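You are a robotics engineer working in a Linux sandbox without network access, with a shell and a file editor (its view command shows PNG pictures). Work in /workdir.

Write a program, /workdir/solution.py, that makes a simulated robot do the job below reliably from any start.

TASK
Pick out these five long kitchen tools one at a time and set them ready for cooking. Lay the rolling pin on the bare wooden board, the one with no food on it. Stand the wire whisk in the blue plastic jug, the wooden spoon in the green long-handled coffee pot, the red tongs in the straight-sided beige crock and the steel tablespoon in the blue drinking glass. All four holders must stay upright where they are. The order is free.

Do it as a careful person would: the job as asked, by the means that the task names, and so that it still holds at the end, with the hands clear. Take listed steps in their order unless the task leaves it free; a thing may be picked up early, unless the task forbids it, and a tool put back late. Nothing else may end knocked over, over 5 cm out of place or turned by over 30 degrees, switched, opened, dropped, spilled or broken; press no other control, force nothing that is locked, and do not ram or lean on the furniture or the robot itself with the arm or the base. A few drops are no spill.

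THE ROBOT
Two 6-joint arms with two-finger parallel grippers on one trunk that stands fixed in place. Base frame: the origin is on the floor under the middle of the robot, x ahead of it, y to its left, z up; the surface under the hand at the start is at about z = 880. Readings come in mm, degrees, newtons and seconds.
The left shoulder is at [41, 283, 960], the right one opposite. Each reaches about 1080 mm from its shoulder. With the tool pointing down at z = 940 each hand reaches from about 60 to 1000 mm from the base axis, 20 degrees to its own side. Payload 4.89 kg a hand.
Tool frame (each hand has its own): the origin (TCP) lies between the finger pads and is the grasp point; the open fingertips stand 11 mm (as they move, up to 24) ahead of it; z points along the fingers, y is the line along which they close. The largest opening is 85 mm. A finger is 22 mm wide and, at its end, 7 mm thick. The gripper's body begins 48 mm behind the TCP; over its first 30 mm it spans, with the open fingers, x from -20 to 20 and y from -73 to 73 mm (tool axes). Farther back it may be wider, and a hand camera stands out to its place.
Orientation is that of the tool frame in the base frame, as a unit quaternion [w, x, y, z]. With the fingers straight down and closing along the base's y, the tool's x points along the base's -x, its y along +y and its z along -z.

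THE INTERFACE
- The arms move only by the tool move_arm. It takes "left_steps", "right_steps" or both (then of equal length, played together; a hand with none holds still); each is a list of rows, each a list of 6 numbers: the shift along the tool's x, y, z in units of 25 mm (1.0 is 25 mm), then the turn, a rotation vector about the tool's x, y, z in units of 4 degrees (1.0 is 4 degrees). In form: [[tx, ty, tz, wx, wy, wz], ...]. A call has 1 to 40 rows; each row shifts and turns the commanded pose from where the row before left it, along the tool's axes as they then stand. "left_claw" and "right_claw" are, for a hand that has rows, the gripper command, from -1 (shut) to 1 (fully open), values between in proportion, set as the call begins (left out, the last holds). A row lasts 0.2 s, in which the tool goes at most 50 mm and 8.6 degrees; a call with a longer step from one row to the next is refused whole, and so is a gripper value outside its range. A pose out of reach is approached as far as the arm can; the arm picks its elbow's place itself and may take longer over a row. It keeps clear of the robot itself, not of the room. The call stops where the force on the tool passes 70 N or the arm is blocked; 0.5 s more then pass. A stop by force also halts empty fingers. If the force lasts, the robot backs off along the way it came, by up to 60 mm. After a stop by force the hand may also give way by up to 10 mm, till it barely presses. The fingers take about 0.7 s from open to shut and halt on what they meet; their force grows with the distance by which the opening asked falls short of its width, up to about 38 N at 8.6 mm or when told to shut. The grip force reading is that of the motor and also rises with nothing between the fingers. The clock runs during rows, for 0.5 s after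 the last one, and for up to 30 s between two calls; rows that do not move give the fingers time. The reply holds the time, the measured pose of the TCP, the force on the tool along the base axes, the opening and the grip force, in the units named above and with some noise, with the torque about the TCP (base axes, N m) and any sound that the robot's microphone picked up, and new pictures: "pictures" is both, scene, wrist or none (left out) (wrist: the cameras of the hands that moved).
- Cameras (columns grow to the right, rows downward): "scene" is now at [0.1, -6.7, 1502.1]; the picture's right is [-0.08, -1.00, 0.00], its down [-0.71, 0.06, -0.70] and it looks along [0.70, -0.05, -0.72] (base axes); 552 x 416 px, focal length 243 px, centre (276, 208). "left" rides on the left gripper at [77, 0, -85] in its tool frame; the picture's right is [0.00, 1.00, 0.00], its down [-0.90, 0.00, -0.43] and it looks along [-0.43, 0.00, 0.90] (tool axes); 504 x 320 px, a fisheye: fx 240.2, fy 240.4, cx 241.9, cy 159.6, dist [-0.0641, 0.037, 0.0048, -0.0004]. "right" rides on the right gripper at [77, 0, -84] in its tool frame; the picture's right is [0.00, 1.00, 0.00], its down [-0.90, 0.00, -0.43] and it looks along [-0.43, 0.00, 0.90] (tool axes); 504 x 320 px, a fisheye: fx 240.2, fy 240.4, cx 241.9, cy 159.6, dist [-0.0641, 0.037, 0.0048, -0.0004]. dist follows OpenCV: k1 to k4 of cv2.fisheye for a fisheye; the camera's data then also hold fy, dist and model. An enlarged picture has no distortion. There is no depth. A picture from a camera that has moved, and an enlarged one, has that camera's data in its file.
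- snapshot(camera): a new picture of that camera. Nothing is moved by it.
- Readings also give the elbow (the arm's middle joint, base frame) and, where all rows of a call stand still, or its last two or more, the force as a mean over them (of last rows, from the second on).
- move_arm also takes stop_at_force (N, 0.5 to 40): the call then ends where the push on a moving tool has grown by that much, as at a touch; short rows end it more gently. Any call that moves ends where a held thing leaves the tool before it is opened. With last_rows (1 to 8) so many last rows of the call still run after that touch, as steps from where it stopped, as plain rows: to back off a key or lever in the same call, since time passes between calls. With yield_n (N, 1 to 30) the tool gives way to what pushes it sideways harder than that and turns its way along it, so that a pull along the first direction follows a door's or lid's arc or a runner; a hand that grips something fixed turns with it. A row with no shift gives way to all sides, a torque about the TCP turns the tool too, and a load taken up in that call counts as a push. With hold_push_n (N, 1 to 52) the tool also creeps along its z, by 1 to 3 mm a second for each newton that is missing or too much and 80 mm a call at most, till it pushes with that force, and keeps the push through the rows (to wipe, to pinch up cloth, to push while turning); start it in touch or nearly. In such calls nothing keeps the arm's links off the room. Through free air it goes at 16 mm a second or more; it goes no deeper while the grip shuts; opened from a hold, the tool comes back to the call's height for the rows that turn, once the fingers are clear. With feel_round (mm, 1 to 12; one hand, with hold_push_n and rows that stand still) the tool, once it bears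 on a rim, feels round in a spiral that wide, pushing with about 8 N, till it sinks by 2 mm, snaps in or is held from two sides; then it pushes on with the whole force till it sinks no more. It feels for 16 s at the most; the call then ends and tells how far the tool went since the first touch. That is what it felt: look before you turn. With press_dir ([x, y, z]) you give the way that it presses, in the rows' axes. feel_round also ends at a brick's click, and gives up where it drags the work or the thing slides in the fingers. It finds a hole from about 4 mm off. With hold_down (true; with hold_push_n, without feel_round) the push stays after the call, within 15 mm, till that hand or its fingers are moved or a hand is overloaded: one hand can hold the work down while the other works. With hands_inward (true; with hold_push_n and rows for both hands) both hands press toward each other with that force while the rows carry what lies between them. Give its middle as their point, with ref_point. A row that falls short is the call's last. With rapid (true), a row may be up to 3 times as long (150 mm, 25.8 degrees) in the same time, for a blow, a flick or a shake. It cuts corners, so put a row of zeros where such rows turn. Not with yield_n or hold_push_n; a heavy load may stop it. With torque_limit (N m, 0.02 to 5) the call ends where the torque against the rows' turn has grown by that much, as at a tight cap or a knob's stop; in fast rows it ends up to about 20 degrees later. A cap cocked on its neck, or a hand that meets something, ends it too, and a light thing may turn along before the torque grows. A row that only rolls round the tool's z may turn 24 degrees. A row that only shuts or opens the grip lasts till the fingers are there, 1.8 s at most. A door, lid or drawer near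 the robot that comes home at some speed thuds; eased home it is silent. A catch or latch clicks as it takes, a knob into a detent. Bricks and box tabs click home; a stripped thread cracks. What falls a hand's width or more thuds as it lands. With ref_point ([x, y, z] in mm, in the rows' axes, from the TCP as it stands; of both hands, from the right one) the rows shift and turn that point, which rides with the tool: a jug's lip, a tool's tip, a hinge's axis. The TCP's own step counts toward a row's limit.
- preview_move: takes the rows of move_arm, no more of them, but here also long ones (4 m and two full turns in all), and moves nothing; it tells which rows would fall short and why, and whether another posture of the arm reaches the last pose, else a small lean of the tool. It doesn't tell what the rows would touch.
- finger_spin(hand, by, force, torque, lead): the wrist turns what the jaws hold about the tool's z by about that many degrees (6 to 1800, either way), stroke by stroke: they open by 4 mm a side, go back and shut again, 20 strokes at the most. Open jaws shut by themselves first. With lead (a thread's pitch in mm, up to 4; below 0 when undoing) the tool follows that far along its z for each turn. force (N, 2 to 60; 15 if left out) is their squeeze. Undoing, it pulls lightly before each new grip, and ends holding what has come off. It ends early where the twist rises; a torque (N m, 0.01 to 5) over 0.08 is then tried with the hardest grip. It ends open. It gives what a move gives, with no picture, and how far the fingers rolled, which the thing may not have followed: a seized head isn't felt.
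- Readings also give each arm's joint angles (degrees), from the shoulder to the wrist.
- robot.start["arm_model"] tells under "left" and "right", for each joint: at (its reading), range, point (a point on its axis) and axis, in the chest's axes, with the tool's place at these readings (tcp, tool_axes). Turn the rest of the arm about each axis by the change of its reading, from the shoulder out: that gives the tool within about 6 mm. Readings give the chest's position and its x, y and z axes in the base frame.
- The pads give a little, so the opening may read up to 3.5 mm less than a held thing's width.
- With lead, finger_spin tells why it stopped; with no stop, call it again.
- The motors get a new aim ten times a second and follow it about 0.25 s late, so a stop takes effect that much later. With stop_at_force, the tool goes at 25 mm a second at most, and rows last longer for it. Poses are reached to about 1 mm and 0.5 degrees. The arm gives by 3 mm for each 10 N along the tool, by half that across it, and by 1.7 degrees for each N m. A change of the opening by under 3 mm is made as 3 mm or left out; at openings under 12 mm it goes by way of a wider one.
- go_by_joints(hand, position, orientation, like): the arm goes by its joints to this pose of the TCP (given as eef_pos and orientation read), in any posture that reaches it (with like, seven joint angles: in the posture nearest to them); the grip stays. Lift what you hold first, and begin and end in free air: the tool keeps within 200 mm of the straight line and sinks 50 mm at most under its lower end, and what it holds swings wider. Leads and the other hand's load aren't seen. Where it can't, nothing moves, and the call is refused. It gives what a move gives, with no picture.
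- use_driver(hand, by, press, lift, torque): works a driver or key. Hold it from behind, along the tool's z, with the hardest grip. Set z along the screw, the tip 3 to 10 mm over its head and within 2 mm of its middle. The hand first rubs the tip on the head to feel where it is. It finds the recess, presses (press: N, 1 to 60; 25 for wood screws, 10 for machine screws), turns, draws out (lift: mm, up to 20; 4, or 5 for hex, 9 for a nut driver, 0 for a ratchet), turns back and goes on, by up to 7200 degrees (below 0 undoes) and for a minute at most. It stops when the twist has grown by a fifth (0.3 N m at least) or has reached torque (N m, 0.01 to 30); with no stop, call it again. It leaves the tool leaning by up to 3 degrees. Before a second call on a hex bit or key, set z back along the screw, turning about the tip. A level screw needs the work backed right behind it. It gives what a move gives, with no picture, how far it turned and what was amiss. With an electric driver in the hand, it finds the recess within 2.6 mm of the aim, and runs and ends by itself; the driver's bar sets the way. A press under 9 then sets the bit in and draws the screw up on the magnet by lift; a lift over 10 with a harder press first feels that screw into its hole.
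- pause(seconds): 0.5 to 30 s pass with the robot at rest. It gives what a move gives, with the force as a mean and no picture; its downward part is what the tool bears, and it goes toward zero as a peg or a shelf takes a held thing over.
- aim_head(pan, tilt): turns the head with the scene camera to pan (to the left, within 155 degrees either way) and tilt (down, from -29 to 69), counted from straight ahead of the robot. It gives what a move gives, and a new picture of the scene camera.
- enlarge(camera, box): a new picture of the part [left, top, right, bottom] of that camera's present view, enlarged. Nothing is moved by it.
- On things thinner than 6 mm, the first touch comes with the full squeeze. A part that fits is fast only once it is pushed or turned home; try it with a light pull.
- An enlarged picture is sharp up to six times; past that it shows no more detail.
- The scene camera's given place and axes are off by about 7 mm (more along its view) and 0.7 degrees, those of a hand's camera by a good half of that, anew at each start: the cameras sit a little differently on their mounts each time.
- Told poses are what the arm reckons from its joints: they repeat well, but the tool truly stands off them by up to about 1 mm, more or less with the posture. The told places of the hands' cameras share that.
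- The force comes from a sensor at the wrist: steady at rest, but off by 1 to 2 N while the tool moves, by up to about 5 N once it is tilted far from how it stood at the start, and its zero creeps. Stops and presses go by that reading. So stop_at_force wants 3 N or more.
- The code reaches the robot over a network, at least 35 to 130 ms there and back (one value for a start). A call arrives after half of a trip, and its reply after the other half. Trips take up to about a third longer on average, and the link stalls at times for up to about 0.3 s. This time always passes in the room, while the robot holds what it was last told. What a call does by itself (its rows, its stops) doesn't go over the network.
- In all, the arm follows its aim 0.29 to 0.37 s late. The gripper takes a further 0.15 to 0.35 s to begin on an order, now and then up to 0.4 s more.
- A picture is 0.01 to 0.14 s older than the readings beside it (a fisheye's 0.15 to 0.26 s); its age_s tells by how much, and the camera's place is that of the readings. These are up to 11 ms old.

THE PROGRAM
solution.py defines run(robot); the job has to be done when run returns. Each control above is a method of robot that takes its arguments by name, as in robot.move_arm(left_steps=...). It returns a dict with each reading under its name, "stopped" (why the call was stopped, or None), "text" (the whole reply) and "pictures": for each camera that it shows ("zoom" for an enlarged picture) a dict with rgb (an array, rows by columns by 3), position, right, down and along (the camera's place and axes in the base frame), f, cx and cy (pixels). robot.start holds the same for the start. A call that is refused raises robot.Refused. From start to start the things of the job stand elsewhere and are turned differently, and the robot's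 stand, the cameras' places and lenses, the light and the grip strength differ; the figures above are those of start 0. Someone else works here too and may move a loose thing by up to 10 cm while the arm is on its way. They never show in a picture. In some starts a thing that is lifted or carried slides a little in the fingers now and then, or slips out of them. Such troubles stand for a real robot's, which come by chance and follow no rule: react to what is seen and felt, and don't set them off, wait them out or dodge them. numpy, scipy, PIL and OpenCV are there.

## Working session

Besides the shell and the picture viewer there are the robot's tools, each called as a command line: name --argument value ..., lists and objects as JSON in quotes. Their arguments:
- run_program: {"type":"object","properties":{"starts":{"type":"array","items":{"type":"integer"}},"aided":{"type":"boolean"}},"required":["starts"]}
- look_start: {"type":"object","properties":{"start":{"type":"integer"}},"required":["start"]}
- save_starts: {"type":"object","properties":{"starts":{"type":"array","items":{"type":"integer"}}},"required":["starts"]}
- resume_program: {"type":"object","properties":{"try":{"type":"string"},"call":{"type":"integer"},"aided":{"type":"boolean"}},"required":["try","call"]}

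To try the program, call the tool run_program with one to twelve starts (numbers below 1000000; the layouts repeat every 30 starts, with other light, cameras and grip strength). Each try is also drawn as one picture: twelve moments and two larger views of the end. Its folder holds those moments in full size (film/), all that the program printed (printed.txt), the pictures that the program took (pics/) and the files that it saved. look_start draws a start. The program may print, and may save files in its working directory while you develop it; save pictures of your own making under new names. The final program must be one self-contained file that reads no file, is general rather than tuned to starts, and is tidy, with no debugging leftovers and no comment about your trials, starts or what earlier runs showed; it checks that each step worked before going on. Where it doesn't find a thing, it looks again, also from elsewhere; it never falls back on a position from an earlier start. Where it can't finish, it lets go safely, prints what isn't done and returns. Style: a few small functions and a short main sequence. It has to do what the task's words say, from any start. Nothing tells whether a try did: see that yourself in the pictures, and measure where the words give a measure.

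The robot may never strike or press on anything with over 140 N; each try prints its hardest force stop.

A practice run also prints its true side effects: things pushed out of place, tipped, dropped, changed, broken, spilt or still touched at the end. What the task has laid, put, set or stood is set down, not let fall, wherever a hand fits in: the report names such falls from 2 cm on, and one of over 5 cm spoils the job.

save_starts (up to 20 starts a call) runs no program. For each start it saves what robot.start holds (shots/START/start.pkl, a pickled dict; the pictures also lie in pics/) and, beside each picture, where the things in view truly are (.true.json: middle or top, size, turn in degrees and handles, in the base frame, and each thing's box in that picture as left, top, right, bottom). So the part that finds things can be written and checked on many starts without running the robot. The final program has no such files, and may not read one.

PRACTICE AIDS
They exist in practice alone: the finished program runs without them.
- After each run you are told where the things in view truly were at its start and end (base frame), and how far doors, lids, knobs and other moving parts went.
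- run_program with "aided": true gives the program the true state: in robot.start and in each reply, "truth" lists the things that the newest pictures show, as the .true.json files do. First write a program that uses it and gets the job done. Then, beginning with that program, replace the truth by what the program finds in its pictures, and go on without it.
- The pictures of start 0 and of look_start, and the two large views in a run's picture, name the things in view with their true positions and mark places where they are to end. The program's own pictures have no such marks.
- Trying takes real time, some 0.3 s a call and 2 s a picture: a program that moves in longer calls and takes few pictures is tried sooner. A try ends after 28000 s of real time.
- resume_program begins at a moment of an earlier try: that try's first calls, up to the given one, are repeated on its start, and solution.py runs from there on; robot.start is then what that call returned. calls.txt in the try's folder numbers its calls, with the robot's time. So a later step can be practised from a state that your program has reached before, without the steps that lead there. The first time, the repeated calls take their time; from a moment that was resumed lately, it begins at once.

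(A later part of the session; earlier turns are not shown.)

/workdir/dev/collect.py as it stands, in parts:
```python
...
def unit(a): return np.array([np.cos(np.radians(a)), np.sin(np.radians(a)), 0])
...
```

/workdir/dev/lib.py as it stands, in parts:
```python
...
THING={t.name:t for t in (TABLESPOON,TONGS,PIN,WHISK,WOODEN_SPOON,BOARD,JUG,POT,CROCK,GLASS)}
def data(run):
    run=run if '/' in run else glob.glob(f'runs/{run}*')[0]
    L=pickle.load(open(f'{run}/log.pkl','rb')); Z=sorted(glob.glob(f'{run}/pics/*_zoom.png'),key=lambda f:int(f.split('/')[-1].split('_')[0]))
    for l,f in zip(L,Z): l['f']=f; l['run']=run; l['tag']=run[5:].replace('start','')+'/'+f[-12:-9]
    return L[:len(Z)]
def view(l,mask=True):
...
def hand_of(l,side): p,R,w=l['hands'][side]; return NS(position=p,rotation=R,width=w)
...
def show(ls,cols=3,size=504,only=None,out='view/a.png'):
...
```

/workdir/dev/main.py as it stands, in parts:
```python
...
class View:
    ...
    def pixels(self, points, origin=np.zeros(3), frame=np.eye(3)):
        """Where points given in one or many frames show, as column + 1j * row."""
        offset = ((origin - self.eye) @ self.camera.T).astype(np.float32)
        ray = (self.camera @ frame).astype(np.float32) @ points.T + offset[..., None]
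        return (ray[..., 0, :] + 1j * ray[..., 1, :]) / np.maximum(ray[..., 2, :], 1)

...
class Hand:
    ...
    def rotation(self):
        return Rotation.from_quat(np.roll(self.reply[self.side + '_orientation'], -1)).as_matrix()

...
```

```bash
cd /workdir; sed -n 283,385p dev/main.py; ls runs; cat runs/015*/dev.txt | head -150
```

```text
        self.taken_from = None

    @property
    def position(self):
        return np.array(self.reply[self.side + '_eef_pos'], float)

    @property
    def rotation(self):
        return Rotation.from_quat(np.roll(self.reply[self.side + '_orientation'], -1)).as_matrix()

    @property
    def width(self):
        return self.reply[self.side + '_grip_width']

    @property
    def angles(self):
        across, fingers = self.rotation.T[1:]
        plane = self.posture(self.position, self.rotation)[0]
        yaw = plane + wrap(np.degrees(np.arctan2(-across[0], across[1])) - plane)
        return yaw, np.degrees(np.arctan2(fingers @ heading(yaw), -fingers[2]))

    def posture(self, position, rotation):
        """Yaw of the arm's plane, stretch of the arm and the place of its first wrist joint."""
        shoulder = np.array([60, 420 * self.sign, 960])
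        wrist = position - 242 * rotation[:, 2] - shoulder
        plane = np.degrees(np.arctan2(wrist[1], wrist[0]) + self.sign * np.arcsin(min(1, 134 / np.hypot(*wrist[:2]))))
        joint = wrist - 100 * unit(np.cross(rotation[:, 2], heading(plane + 90)))
        return plane, np.hypot(joint @ heading(plane), joint[2]), shoulder + joint

    def shortfall(self, position, rotation, obstacles):
        """By how much a pose is out of reach, or too near the obstacles (x, y, radius, top)."""
        plane, stretch, joint = self.posture(position, rotation)
        forearm_end = joint + 127 * self.sign * heading(plane + 90)
        balls = np.vstack([position + self.BODY[:, :3] @ rotation.T, joint, forearm_end])
        room = min(np.min(np.hypot(np.maximum(0, np.hypot(*(balls[:, :2] - (x, y)).T) - radius),
                                   np.maximum(0, balls[:, 2] - top)) - np.r_[self.BODY[:, 3], 55, 60])
                   for x, y, radius, top in obstacles)
        return max(0, 8 - room, stretch - REACH)

    def within_reach(self, position, rotation):
        while (posture := self.posture(position, rotation))[1] > REACH:
            position = position - 3 * heading(posture[0])
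        return position

    def move(self, target, yaw=None, pitch=None, about=np.zeros(3), step=35, opening=None, touch=None):
        """Bring the point `about` of the tool frame to the target; true if a touch ended the move."""
        position, rotation = self.position, self.rotation
        start = np.r_[position + rotation @ about, self.angles]
        end = np.r_[target, start[3] if yaw is None else yaw, start[4] if pitch is None else pitch]
        shift, turn = np.linalg.norm((end - start)[:3]), np.linalg.norm((end - start)[3:])
        count = int(max((shift + np.radians(turn) * np.linalg.norm(about)) / step, turn / 6)) + 1
        rows = []
        for pose in np.linspace(start, end, count + 1)[1:]:
            next_rotation = tool_axes(*pose[3:])
            next_position = self.within_reach(pose[:3] - next_rotation @ about, next_rotation)
            swing = Rotation.from_matrix(rotation.T @ next_rotation).as_rotvec(degrees=True)
            rows.append([*((next_position - position) @ rotation / 25), *(swing / 4)])
            position, rotation = next_position, next_rotation
        return self.play(rows + [[0] * 6] * 2, opening, touch)

    def play(self, rows, opening=None, touch=None):
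        options = {} if touch is None else {'stop_at_force': touch}
        if opening is not None:
            options[self.side + '_claw'] = opening / 42.5 - 1
        for first in range(0, len(rows), 40):
            self.reply = self.robot.move_arm(**{self.side + '_steps': rows[first:first + 40]}, **options)
            if self.reply['stopped'] and touch is None:
                raise Setback(self.reply['stopped'])
            if self.reply['stopped']:
                return True
        return False

    def grip(self, opening):
        self.play([[0] * 6] * 4, opening)

    def park(self, shift=0):
        self.move([430 + shift / 2, self.sign * (300 + shift), 1370], 0, 16, opening=85, step=45)

    def look(self, point, radius):
        """An enlarged picture of what lies within a radius of a point."""
        ray = self.camera_axes @ ((point - self.position) @ self.rotation - self.camera_place)
        off_axis = np.arctan2(np.hypot(*ray[:2]), ray[2]) * unit(ray[:2])
        size = np.array(self.lens['rgb'].shape[1::-1])
        half = min(size[1] / 2, self.lens['f'] * np.arctan(radius / np.linalg.norm(ray)))
        middle = np.clip((self.lens['cx'], self.lens['cy']) + self.lens['f'] * off_axis, half, size - half)
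        reply = self.robot.enlarge(camera=self.side, box=[round(v) for v in (*(middle - half), *(middle + half))])
        return View(reply['pictures']['zoom'], self.rotation @ self.camera_error)

    def calibrate(self):
        """Find out where the camera truly sits from how it sees the open fingers."""
        def frames(errors):
            return self.position + ((11, 0, 0) - errors) @ self.rotation.T, self.rotation[:, 2], self.rotation[:, 1]

        span = np.arange(-10, 11, 1.5)
        view = self.look(self.position, 75)
        self.camera_error = best_fit(view, FINGER_PADS, frames, grid(span, span, span), (1, 1, 1))[1]

    def watch(self, place, worker):
        """Turn the camera on a place from aside of the working hand."""
        plane = worker.posture(at_height(place, 1000), tool_axes(0, 0))[0]
        x, y, _ = at_height(place, 0) - 380 * heading(plane - 50 * self.sign)
        spot = np.array([max(x, 500), self.sign * max(self.sign * y, -30), 1300])
        way = at_height(place, 1000) - spot
003_start7
004_start0
005_start0
006_start0
007_start0
007_start1
007_start6
008_start36
008_start42
009_start42
010_start42
011_start42
012_start42
013_start31
013_start54
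013_start72
014_start62
014_start65
014_start70
014_start73
014_start76
014_start78
014_start79
014_start86
014_start89
015_start42
   7.2 #10 survey left 6 fit_holder blue jug 0.72 [8.5 4.4]
   7.2 #10 survey left 7 fit_holder blue jug 0.72 [8.4 4.3]
   7.2 #10 survey right 10 fit_holder blue jug 0.69 [ -8.5 -11.5]
   7.2 #10 survey left 6 fit_holder green pot 0.38 [2. 3.]
   7.2 #10 survey left 7 fit_holder green pot 0.49 [2.1 2.6]
   7.2 #10 survey right 10 fit_holder green pot 0.32 [ -5.3 -11.1]
   7.2 #10 survey left 6 fit_holder beige crock 0.50 [10.7  2.5]
   7.2 #10 survey right 9 fit_holder beige crock 0.63 [-5.9 -3.3]
   7.2 #10 survey right 10 fit_holder beige crock 0.62 [-4.8 -3.8]
   7.2 #10 survey left 6 fit_holder blue glass 0.60 [13.8  2.9]
   7.2 #10 survey left 7 fit_holder blue glass 0.59 [14.2  3. ]
   7.2 #10 survey left 6 fit_lying tablespoon 0.79 [6.6 1.8 0.8]
   7.2 #10 survey left 7 fit_lying tablespoon 0.55 [ 69.7 980.   90.7]
   7.2 #10 survey right 9 fit_lying tablespoon 0.83 [-4.7 -4.2 -0.6]
   7.2 #10 survey right 10 fit_lying tablespoon 0.83 [-4.4 -4.2 -0.4]
  16.3 #13 hover right 13 fit_lying tablespoon 0.75 [-5.4 -1.   0.4]
  23.1 #16 stop stopped in row 10 (right hand): the force on the tool changed by as much as was asked; the commanded pose now 
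  26.2 #18 grip right 0 10.80 [ 693.5 -176.   906.7] [  0.1 -26. ]
  40.5 #24 stand left 24 fit_holder blue glass 0.55 [10.4 -1.6]
  40.5 #24 held 24 tablespoon 0.07 foot change [-5.3 -0.  11. ] true mark (along, off, side) [101.4   1.   -0.3]
  43.3 #26 stand left 26 fit_holder blue glass 0.55 [ 8.9 -1.5]
  43.3 #26 held 26 tablespoon 0.16 foot change [13.3 -0.2 36.6] true mark (along, off, side) [131.6   4.1   0.3]
  57.4 #29 grip right 30 30.40 [ 999.    64.6 1041.1] [30.3 68.3]
  64.0 #34 is_in_place left 34 fit_standing tablespoon 0.19 [ 22.8   2.7 -22.8 -14.7  85.4]
  72.3 #41 survey left 38 fit_holder blue jug 0.73 [6.4 5.2]
  72.3 #41 survey right 41 fit_holder blue jug 0.68 [-7.5 -8.6]
  72.3 #41 survey left 38 fit_holder green pot 0.54 [2.4 3.6]
  72.3 #41 survey right 41 fit_holder green pot 0.50 [-6.6 -9.7]
  72.3 #41 survey left 37 fit_holder beige crock 0.47 [6.7 4.3]
  72.3 #41 survey right 40 fit_holder beige crock 0.66 [-4.1 -2.7]
  72.3 #41 survey right 41 fit_holder beige crock 0.67 [-4.6 -3.6]
  72.3 #41 survey left 37 fit_holder blue glass 0.51 [15.4  4.5]
  72.3 #41 survey left 38 fit_holder blue glass 0.49 [17.4  4.9]
  72.3 #41 survey left 37 fit_lying tablespoon 0.58 [-136.6  223.6  -74.7]
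  72.3 #41 survey left 38 fit_lying tablespoon 0.53 [ 657.6  455.6 -163.1]
  72.3 #41 survey right 40 fit_lying tablespoon 0.42 [-834.8  274.7  165.5]
  72.3 #41 survey right 41 fit_lying tablespoon 0.57 [ 76.3 131.5  46.8]
  82.5 #44 hover left 44 fit_lying tablespoon 0.49 [-99.6 262.4  98.7]
  90.2 #46 hover left 46 fit_lying tablespoon 0.49 [-140.9  232.6  -75.1]
  98.0 #48 hover left 48 fit_lying tablespoon 0.50 [-101.9  281.3   98.1]
 105.8 #50 hover left 50 fit_lying tablespoon 0.54 [ 18.5 286.4 -78.8]
 113.3 #52 hover left 52 fit_lying tablespoon 0.41 [  5.2 251.3 -64.9]
 115.3 #54 hover left 54 fit_lying tablespoon 0.42 [-97.7 213.  104.2]
 119.7 #56 grip left 30 29.90 [ 784.1  149.2 1023.9] [ 12.3 -19.9]
 128.5 #61 is_in_place left 61 fit_standing tablespoon 0.19 [ 18.2  -2.9 -29.1 -20.6  90.6]
 134.3 #68 survey left 64 fit_holder blue jug 0.72 [8.1 3.4]
 134.3 #68 survey left 65 fit_holder blue jug 0.72 [8.4 4.2]
 134.3 #68 survey right 68 fit_holder blue jug 0.70 [ -6.2 -11. ]
 134.3 #68 survey left 64 fit_holder green pot 0.48 [3.  2.3]
 134.3 #68 survey left 65 fit_holder green pot 0.50 [3.9 2.5]
 134.3 #68 survey left 64 fit_holder beige crock 0.50 [10.7  4.9]
 134.3 #68 survey right 67 fit_holder beige crock 0.32 [-5.4 -5.1]
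 134.3 #68 survey right 68 fit_holder beige crock 0.62 [-3.7 -4.4]
 134.3 #68 survey right 68 fit_holder blue glass 0.30 [-8.2 -4.8]
 134.3 #68 survey left 64 fit_lying tablespoon 0.61 [-141.4  228.8  -78. ]
 134.3 #68 survey left 65 fit_lying tablespoon 0.68 [573.3 219.8  16.7]
 134.3 #68 survey right 67 fit_lying tablespoon 0.40 [-548.4  240.8 -166.7]
 134.3 #68 survey right 68 fit_lying tablespoon 0.60 [-136.5  299.5  -76.9]
 145.6 #71 hover left 71 fit_lying tablespoon 0.64 [545.  245.6  12.9]
 147.4 #73 hover left 73 fit_lying tablespoon 0.50 [543.9 243.9  11.4]
 151.8 #75 stop stopped in row 7 (left hand): the force on the tool changed by as much as was asked; the commanded pose now li
 154.9 #77 grip left 30 29.90 [880.9 716.1 934.6] [88.3 -8.2]
 165.7 #82 is_in_place left 82 fit_standing tablespoon 0.12 [ 21.4  13.5 -13.9  -5.5 101.1]
 170.9 #89 survey left 85 fit_holder blue jug 0.72 [7.6 4.7]
 170.9 #89 survey left 86 fit_holder blue jug 0.72 [7.5 4.7]
 170.9 #89 survey right 89 fit_holder blue jug 0.70 [-6.9 -9.6]
 170.9 #89 survey left 85 fit_holder green pot 0.38 [2.4 3.5]
 170.9 #89 survey left 86 fit_holder green pot 0.47 [3.5 3.7]
 170.9 #89 survey right 89 fit_holder green pot 0.31 [ -5.1 -11.6]
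 170.9 #89 survey left 85 fit_holder beige crock 0.51 [10.4  3.3]
 170.9 #89 survey right 88 fit_holder beige crock 0.63 [-4.8 -4.3]
 170.9 #89 survey right 89 fit_holder beige crock 0.63 [-4.6 -3. ]
 170.9 #89 survey left 85 fit_holder blue glass 0.51 [13.8  4.5]
 170.9 #89 survey left 86 fit_holder blue glass 0.49 [14.4  3.6]
 170.9 #89 survey left 85 fit_lying tablespoon 0.59 [-140.3  229.1  -76.1]
 170.9 #89 survey left 86 fit_lying tablespoon 0.55 [650.4 455.1  13.4]
 170.9 #89 survey right 88 fit_lying tablespoon 0.40 [-396.6  426.8 -171. ]
 170.9 #89 survey right 89 fit_lying tablespoon 0.60 [-137.6  299.6  -76.2]
 181.3 #92 hover left 92 fit_lying tablespoon 0.48 [-102.9  291.    96.8]
 189.1 #94 hover left 94 fit_lying tablespoon 0.53 [ 18.1 290.3 -79.1]
 196.7 #96 hover left 96 fit_lying tablespoon 0.45 [-49.3 390.  110.4]
 203.8 #98 hover left 98 fit_lying tablespoon 0.50 [-138.2  370.3  -85.1]
 210.8 #100 hover left 100 fit_lying tablespoon 0.49 [-101.2  282.3   97.5]
 218.2 #102 hover left 102 fit_lying tablespoon 0.51 [ 19.5 290.1 -78.6]
 222.0 #104 grip left 30 30.40 [ 639.4   40.5 1024.5] [-185.7  -32. ]
 234.2 #109 is_in_place left 109 fit_standing tablespoon 0.19 [ 18.2  -1.3 -27.8 -20.2  90.3]
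 240.3 #116 survey left 113 fit_holder blue jug 0.72 [6.7 5.5]
 240.3 #116 survey right 116 fit_holder blue jug 0.68 [ -7.8 -10.2]
 240.3 #116 survey left 113 fit_holder green pot 0.55 [2.8 2.8]
 240.3 #116 survey right 116 fit_holder green pot 0.49 [-6.5 -9.7]
 240.3 #116 survey left 112 fit_holder beige crock 0.52 [8.5 2.3]
 240.3 #116 survey right 115 fit_holder beige crock 0.66 [-3.3 -3. ]
 240.3 #116 survey right 116 fit_holder beige crock 0.66 [-5.  -3.5]
 240.3 #116 survey left 112 fit_holder blue glass 0.50 [15.1  3.1]
 240.3 #116 survey left 113 fit_holder blue glass 0.51 [16.5  3.3]
 240.3 #116 survey left 112 fit_lying tablespoon 0.60 [-137.   223.1  -74.9]
 240.3 #116 survey left 113 fit_lying tablespoon 0.54 [ 657.5  456.2 -163.1]
 240.3 #116 survey right 115 fit_lying tablespoon 0.41 [-839.7  276.   166. ]
 240.3 #116 survey right 116 fit_lying tablespoon 0.57 [ 71.7 125.3  46.7]
 250.3 #119 hover left 119 fit_lying tablespoon 0.48 [-99.  262.6  98.5]
 258.1 #121 hover left 121 fit_lying tablespoon 0.47 [-141.9  235.7  -75.3]
 265.9 #123 hover left 123 fit_lying tablespoon 0.51 [-102.4  281.6   97.8]
 273.6 #125 hover left 125 fit_lying tablespoon 0.52 [ 18.9 291.  -78.1]
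 281.2 #127 hover left 127 fit_lying tablespoon 0.44 [-45.4 384.2 108.6]
 288.3 #129 hover left 129 fit_lying tablespoon 0.48 [-141.   395.9  -84.9]
 292.6 #131 grip left 30 29.90 [ 552.4  106.5 1024.7] [-174.4  -31.8]
 304.4 #136 is_in_place left 136 fit_standing tablespoon 0.19 [ 15.7   0.  -32.4 -18.8  89.5]
 310.2 #143 survey left 139 fit_holder blue jug 0.72 [8.  3.7]
 310.2 #143 survey left 140 fit_holder blue jug 0.72 [8.7 4.2]
 310.2 #143 survey right 143 fit_holder blue jug 0.69 [ -6.4 -11.5]
 310.2 #143 survey left 139 fit_holder green pot 0.48 [3.8 2.4]
 310.2 #143 survey left 140 fit_holder green pot 0.49 [2.6 2. ]
 310.2 #143 survey left 139 fit_holder beige crock 0.50 [9.7 4.6]
 310.2 #143 survey right 142 fit_holder beige crock 0.33 [-3.  -7.5]
 310.2 #143 survey right 143 fit_holder beige crock 0.61 [-3.6 -4.6]
 310.2 #143 survey right 143 fit_holder blue glass 0.31 [-11.9  -9.1]
 310.2 #143 survey left 139 fit_lying tablespoon 0.63 [-133.5  191.8  -79.3]
 310.2 #143 survey left 140 fit_lying tablespoon 0.64 [575.4 221.2  15.8]
 310.2 #143 survey right 142 fit_lying tablespoon 0.39 [-550.2  241.9 -166.7]
 310.2 #143 survey right 143 fit_lying tablespoon 0.61 [-136.7  299.5  -76.7]
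 321.4 #146 hover left 146 fit_lying tablespoon 0.63 [545.4 245.3  13.6]
 323.2 #148 hover left 148 fit_lying tablespoon 0.50 [543.9 244.4  11.3]
 327.0 #150 stop stopped in row 7 (left hand): the force on the tool changed by as much as was asked; the commanded pose now li
 329.9 #152 grip left 30 29.90 [880.  716.4 933.5] [88.1 -7.7]
 340.7 #157 is_in_place left 157 fit_standing tablespoon 0.43 [  7.5 -18.4 -27.7  -3.   53.1]
 346.1 #164 survey left 160 fit_holder blue jug 0.71 [7.6 4.9]
 346.1 #164 survey left 161 fit_holder blue jug 0.71 [9.5 5.3]
 346.1 #164 survey right 164 fit_holder blue jug 0.70 [-6.6 -9.6]
 346.1 #164 survey left 160 fit_holder green pot 0.38 [2.9 2.7]
 346.1 #164 survey left 161 fit_holder green pot 0.47 [3.1 3.8]
 346.1 #164 survey right 164 fit_holder green pot 0.33 [ -4.8 -10.6]
 346.1 #164 survey left 160 fit_holder beige crock 0.51 [10.4  2.8]
 346.1 #164 survey right 163 fit_holder beige crock 0.62 [-6.  -4.3]
 346.1 #164 survey right 164 fit_holder beige crock 0.62 [-3.3 -3.3]
 346.1 #164 survey left 160 fit_lying tongs 0.38 [-5.6 -5.5 -1.2]
 346.1 #164 survey right 164 fit_lying tongs 0.53 [1.6 5.  0.6]
 359.2 #167 hover right 167 fit_lying tongs 0.56 [-0.1 -0.3  0.9]
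 368.5 #171 grip right 0 3.90 [674.7 -23.6 920. ] [183.7 -34. ]
 386.4 #177 stand left 177 fit_holder beige crock 0.51 [ 8.1 -3.3]
 386.4 #177 held 177 tongs 0.13 foot change [  7.5   0.1 -10.3] true mark (along, off, side) [120.8  -1.5 -11.1]
 388.7 #179 stand left 179 fit_holder beige crock 0.50 [ 7.6 -2.6]
 388.7 #179 held 179 tongs 0.13 foot change [  0.9  -0.7 -13.9] true mark (along, off, side) [113.8  -1.4 -10.5]
 398.2 #181 stop stopped in row 18 (right hand): the force on the tool changed by as much as was asked; the commanded pose now 
 400.0 #182 grip right 24 23.90 [ 893.  -170.3 1060.6] [ 7.3 40.1]
 406.6 #187 is_in_place left 187 fit_standing tongs 0.30 [-33.6   8.8  50.8 -15.6 142.9]
 414.2 #194 survey left 190 fit_holder blue jug 0.72 [8.  4.5]
 414.2 #194 survey left 191 fit_holder blue jug 0.72 [8.1 4.2]
 414.2 #194 survey right 194 fit_holder blue jug 0.71 [-6.6 -8.7]
 414.2 #194 survey left 190 fit_holder green pot 0.40 [2.1 3.1]
 414.2 #194 survey left 191 fit_holder green pot 0.51 [2.9 3.3]
```

View /workdir/start0/pics/000_scene.png

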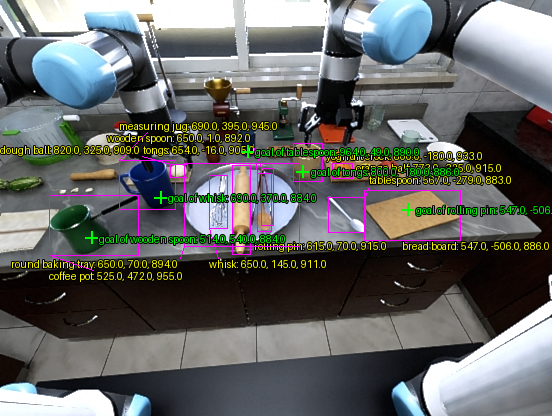

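```bash
cd /workdir; export OMP_NUM_THREADS=1; cat > /tmp/a.py <<'E'
import sys; sys.path.insert(0,'/workdir/dev')
from lib import *
L=data('015')
ls=[l for l in L if l['kind'] in('stand','is_in_place','lay')]
print([(l['n'],l['kind'],l['name']) for l in ls])
sel=[l for l in ls if l['kind']=='stand'][1::2][:4]
seen=set()
for l in ls:
    if l['kind']=='is_in_place' and l['name'] not in seen: seen.add(l['name']); sel.append(l)
show(sel,cols=3,size=504)
E
python3 /tmp/a.py
```

```text
[(24, 'stand', 'tablespoon'), (26, 'stand', 'tablespoon'), (34, 'is_in_place', 'tablespoon'), (61, 'is_in_place', 'tablespoon'), (82, 'is_in_place', 'tablespoon'), (109, 'is_in_place', 'tablespoon'), (136, 'is_in_place', 'tablespoon'), (157, 'is_in_place', 'tablespoon'), (177, 'stand', 'tongs'), (179, 'stand', 'tongs'), (187, 'is_in_place', 'tongs'), (222, 'lay', 'rolling pin'), (224, 'lay', 'rolling pin'), (233, 'is_in_place', 'rolling pin'), (256, 'stand', 'whisk'), (258, 'stand', 'whisk'), (260, 'stand', 'whisk'), (268, 'is_in_place', 'whisk'), (291, 'stand', 'wooden spoon'), (293, 'stand', 'wooden spoon'), (301, 'is_in_place', 'wooden spoon'), (306, 'is_in_place', 'tablespoon'), (309, 'is_in_place', 'tongs'), (312, 'is_in_place', 'rolling pin'), (315, 'is_in_place', 'whisk'), (318, 'is_in_place', 'wooden spoon')]
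```

View /workdir/view/a.png

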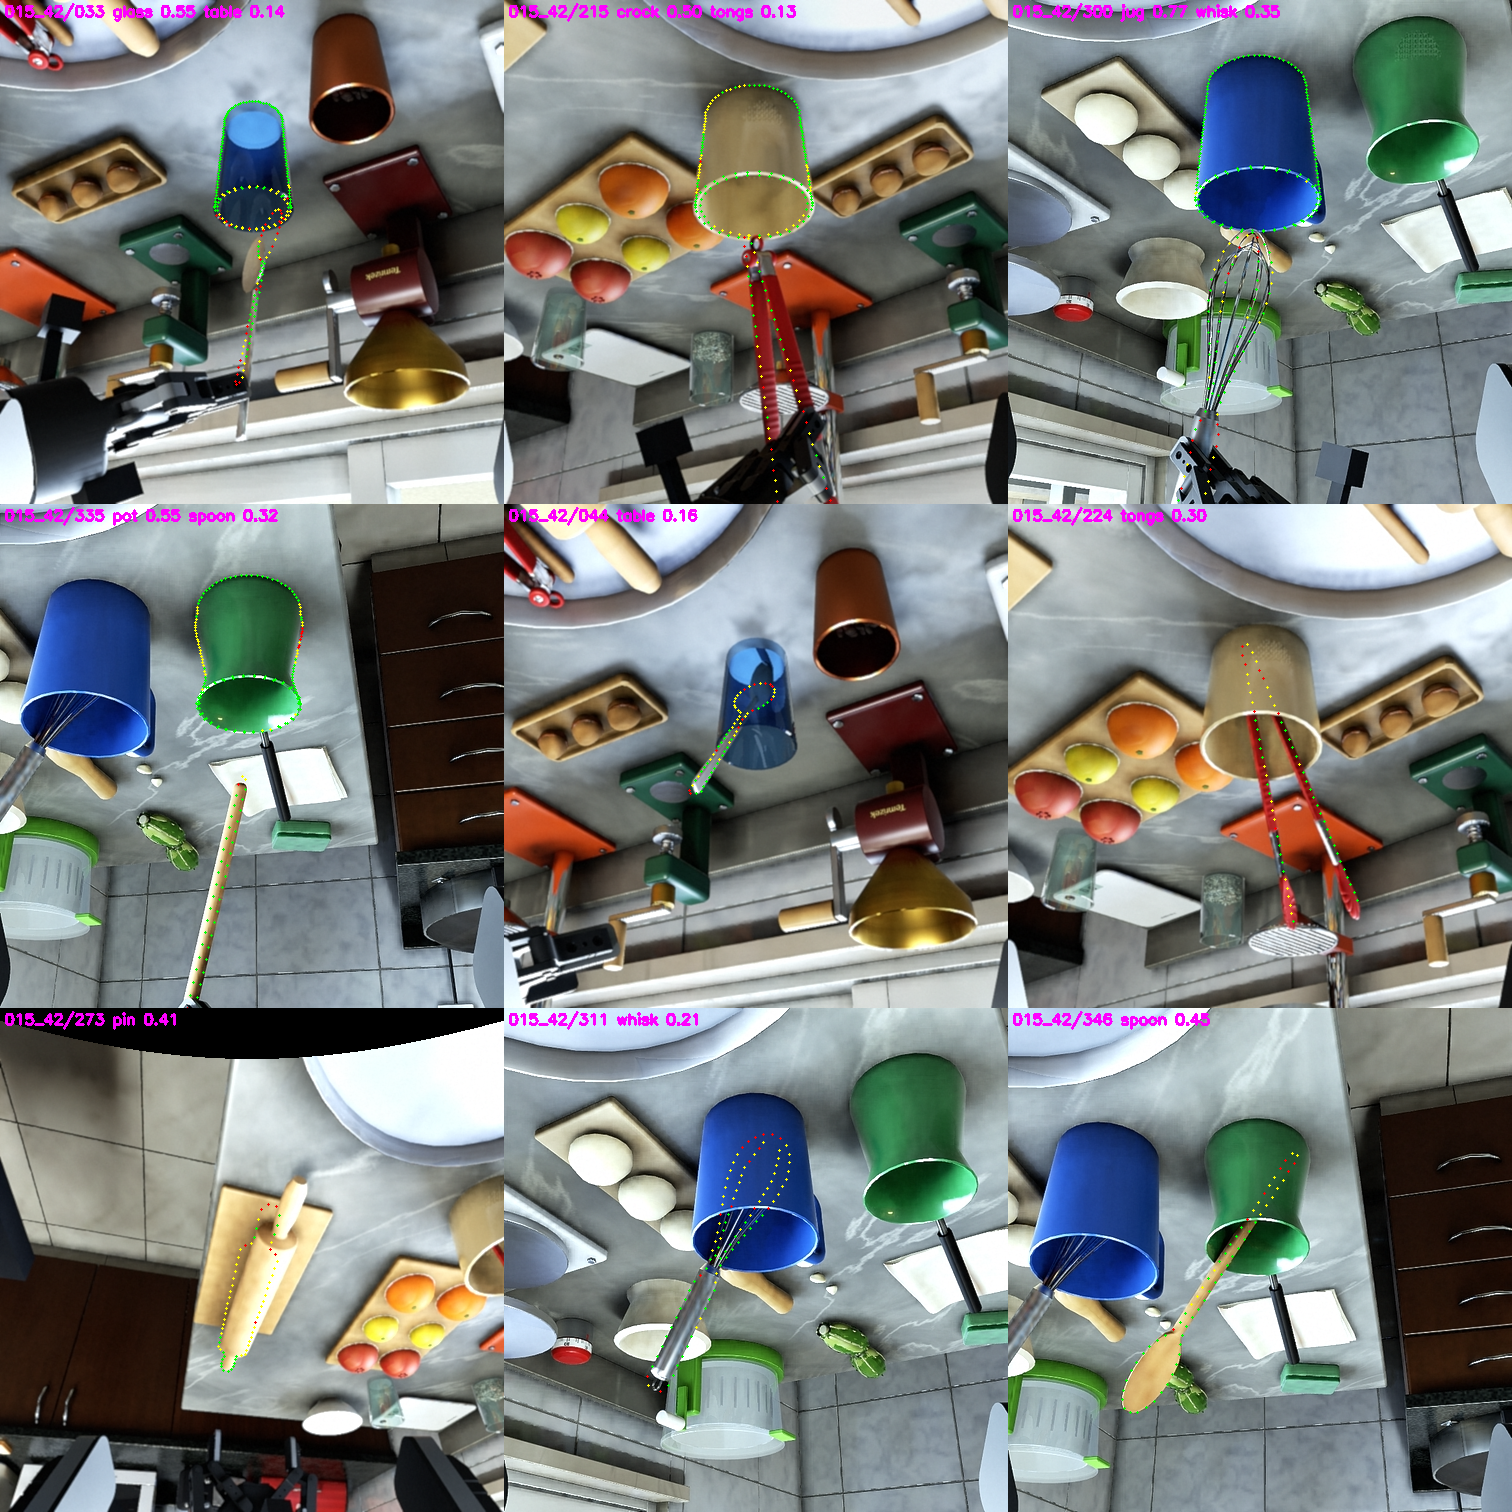

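```bash
cd /workdir; export OMP_NUM_THREADS=1; cat > /tmp/a.py <<'E'
import sys; sys.path.insert(0,'/workdir/dev')
from lib import *
L=data('015'); ims=[]
for l in L:
    if l['n'] in (24,26,177,179):
        v=view(l); f=[f for f in l['fits'] if f['fn']=='fit_held'][0]; h=hand_of(l,f['args'][0]); foot,axis=f['args'][1:]
        t=THING[f['name']]; o=h.position+h.rotation@foot; a=h.rotation@axis; b=unit(np.cross(np.cross(a,h.rotation[:,1]),a))
        c=v.pixels((o+t.grip/2*a)[None])[0]; x0,y0=int(c.real)-60,int(c.imag)-120
        im=cv2.resize(np.ascontiguousarray(v.rgb[y0:y0+240,x0:x0+120,::-1]),None,fx=3,fy=3,interpolation=cv2.INTER_CUBIC)
        for p in v.pixels(t.shape.starts,o,np.c_[a,b,np.cross(a,b)]): cv2.circle(im,(int((p.real-x0)*3),int((p.imag-y0)*3)),1,(0,0,255),-1)
        ims.append(im); print(l['n'],foot.round(1),axis.round(2),l['all'][f['name']])
cv2.imwrite('view/a.png',np.hstack(ims))
E
python3 /tmp/a.py; sed -n '/def pick/,/def insert/p' dev/collect.py | head -70
```

```text
24 [ 1.328e+02 -1.000e-01  9.010e+01] [-0.9   0.   -0.44] {'name': 'tablespoon', 'centre': [997.0, 75.0, 1175.0], 'size': [39.0, 176.0, 7.0], 'yaw': 101.0, 'tilt': 102, 'foot_top_z': [1088.0, 1262.0]}
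26 [ 1.328e+02 -1.000e-01  9.010e+01] [-0.9   0.   -0.44] {'name': 'tablespoon', 'centre': [1021.0, 77.0, 1107.0], 'size': [39.0, 176.0, 7.0], 'yaw': 120.0, 'tilt': 96, 'foot_top_z': [1019.0, 1195.0]}
177 [141.5  -5.1 115.8] [-0.83 -0.1  -0.56] {'name': 'tongs', 'centre': [890.0, -175.0, 1222.0], 'size': [269.0, 45.0, 30.0], 'yaw': -12.0, 'tilt': 72, 'foot_top_z': [1088.0, 1356.0], 'handles': [[881.0, -187.0, 1190.0]]}
179 [141.5  -5.1 115.8] [-0.83 -0.1  -0.56] {'name': 'tongs', 'centre': [901.0, -175.0, 1152.0], 'size': [269.0, 45.0, 30.0], 'yaw': -13.0, 'tilt': 72, 'foot_top_z': [1018.0, 1286.0], 'handles': [[892.0, -187.0, 1121.0]]}Traceback (most recent call last):
  File "/tmp/a.py", line 12, in <module>
    cv2.imwrite('view/a.png',np.hstack(ims))
                             ~~~~~~~~~^^^^^
    return _nx.concatenate(arrs, 1, dtype=dtype, casting=casting)
           ~~~~~~~~~~~~~~~^^^^^^^^^^^^^^^^^^^^^^^^^^^^^^^^^^^^^^^
ValueError: all the input array dimensions except for the concatenation axis must match exactly, but along dimension 0, the array at index 0 has size 720 and the array at index 2 has size 687
```

View /workdir/view/a.png

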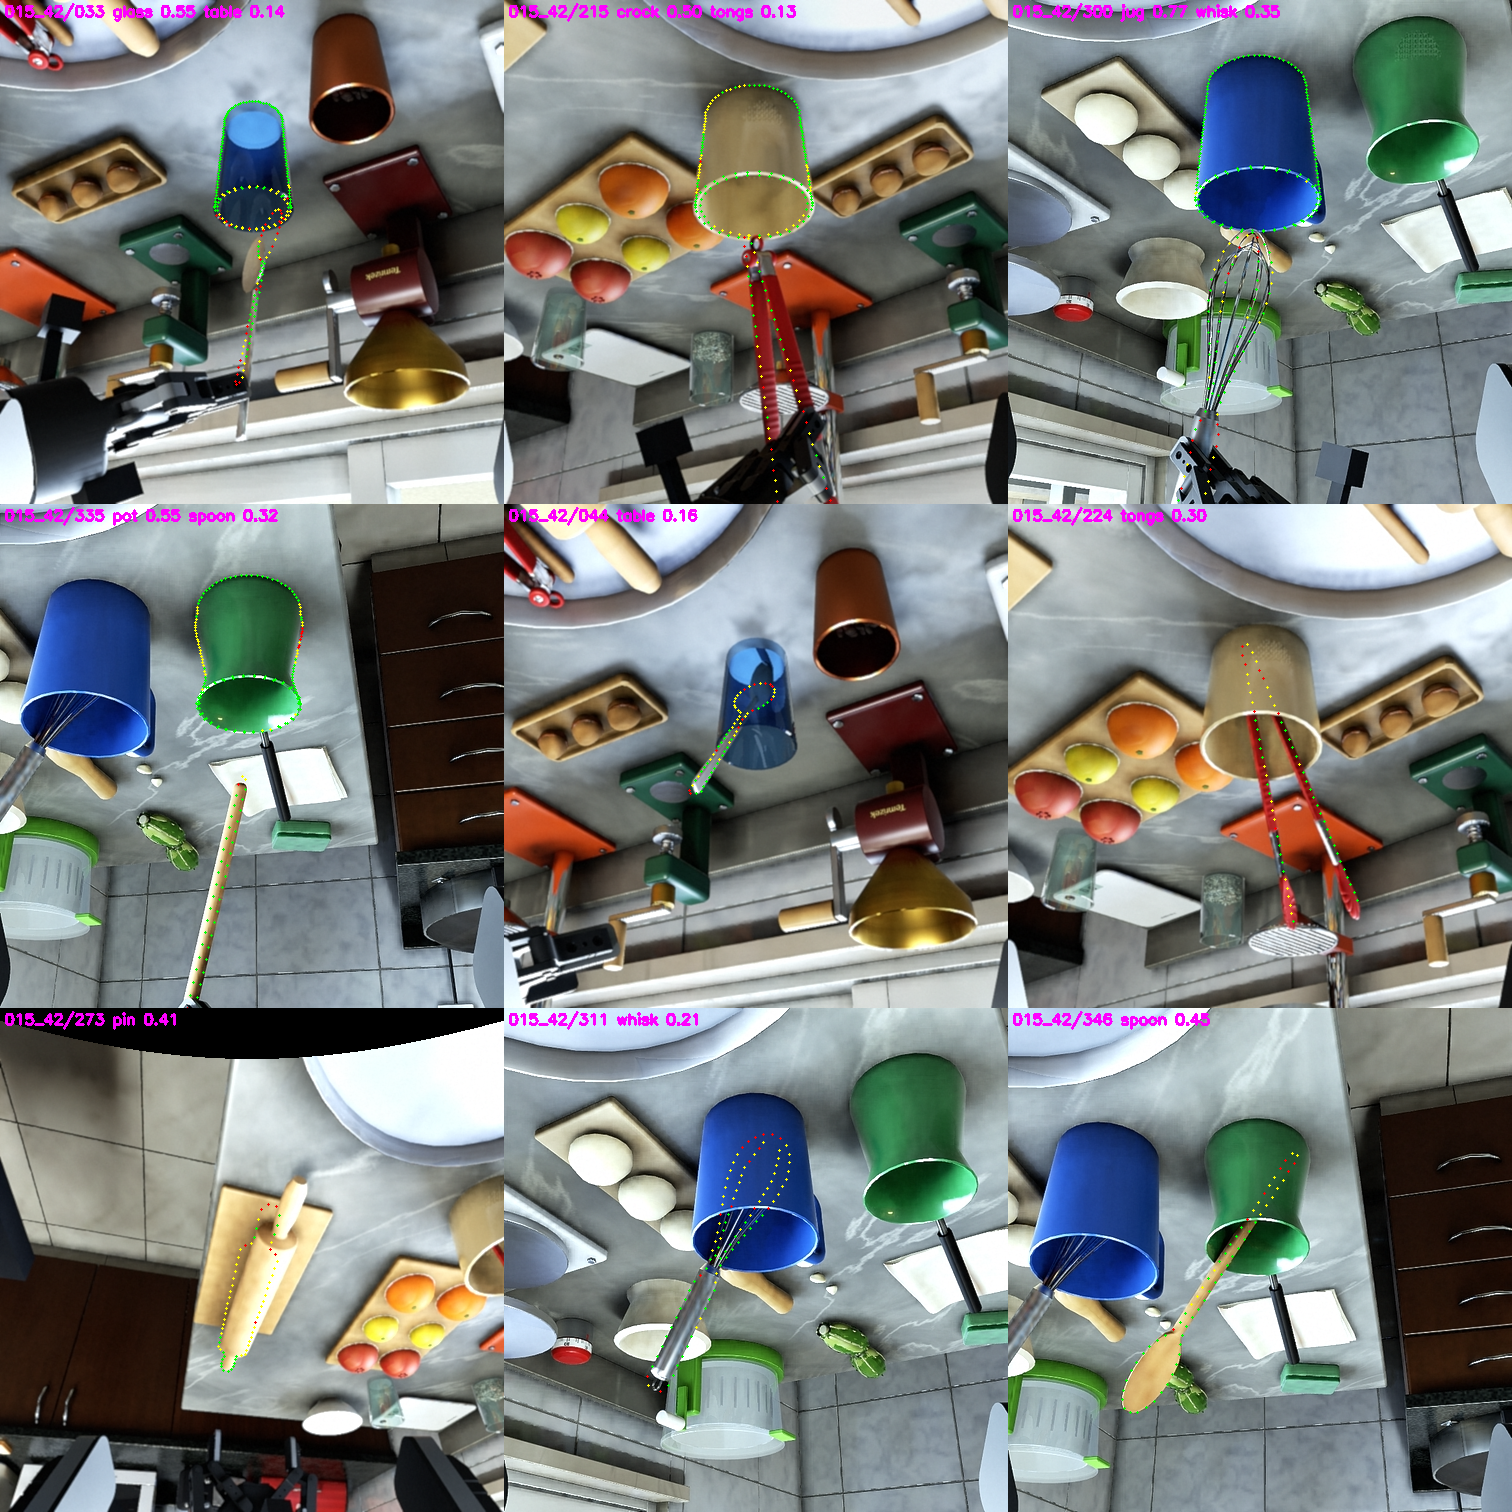

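```bash
cd /workdir; export OMP_NUM_THREADS=1; sed -i 's/x0,y0=int(c.real)-60,int(c.imag)-120/x0,y0=int(c.real)-60,min(264,int(c.imag)-120)/; s/; print(l\[.n.\].*$//' /tmp/a.py; python3 /tmp/a.py && echo ok
```

```text
ok
```

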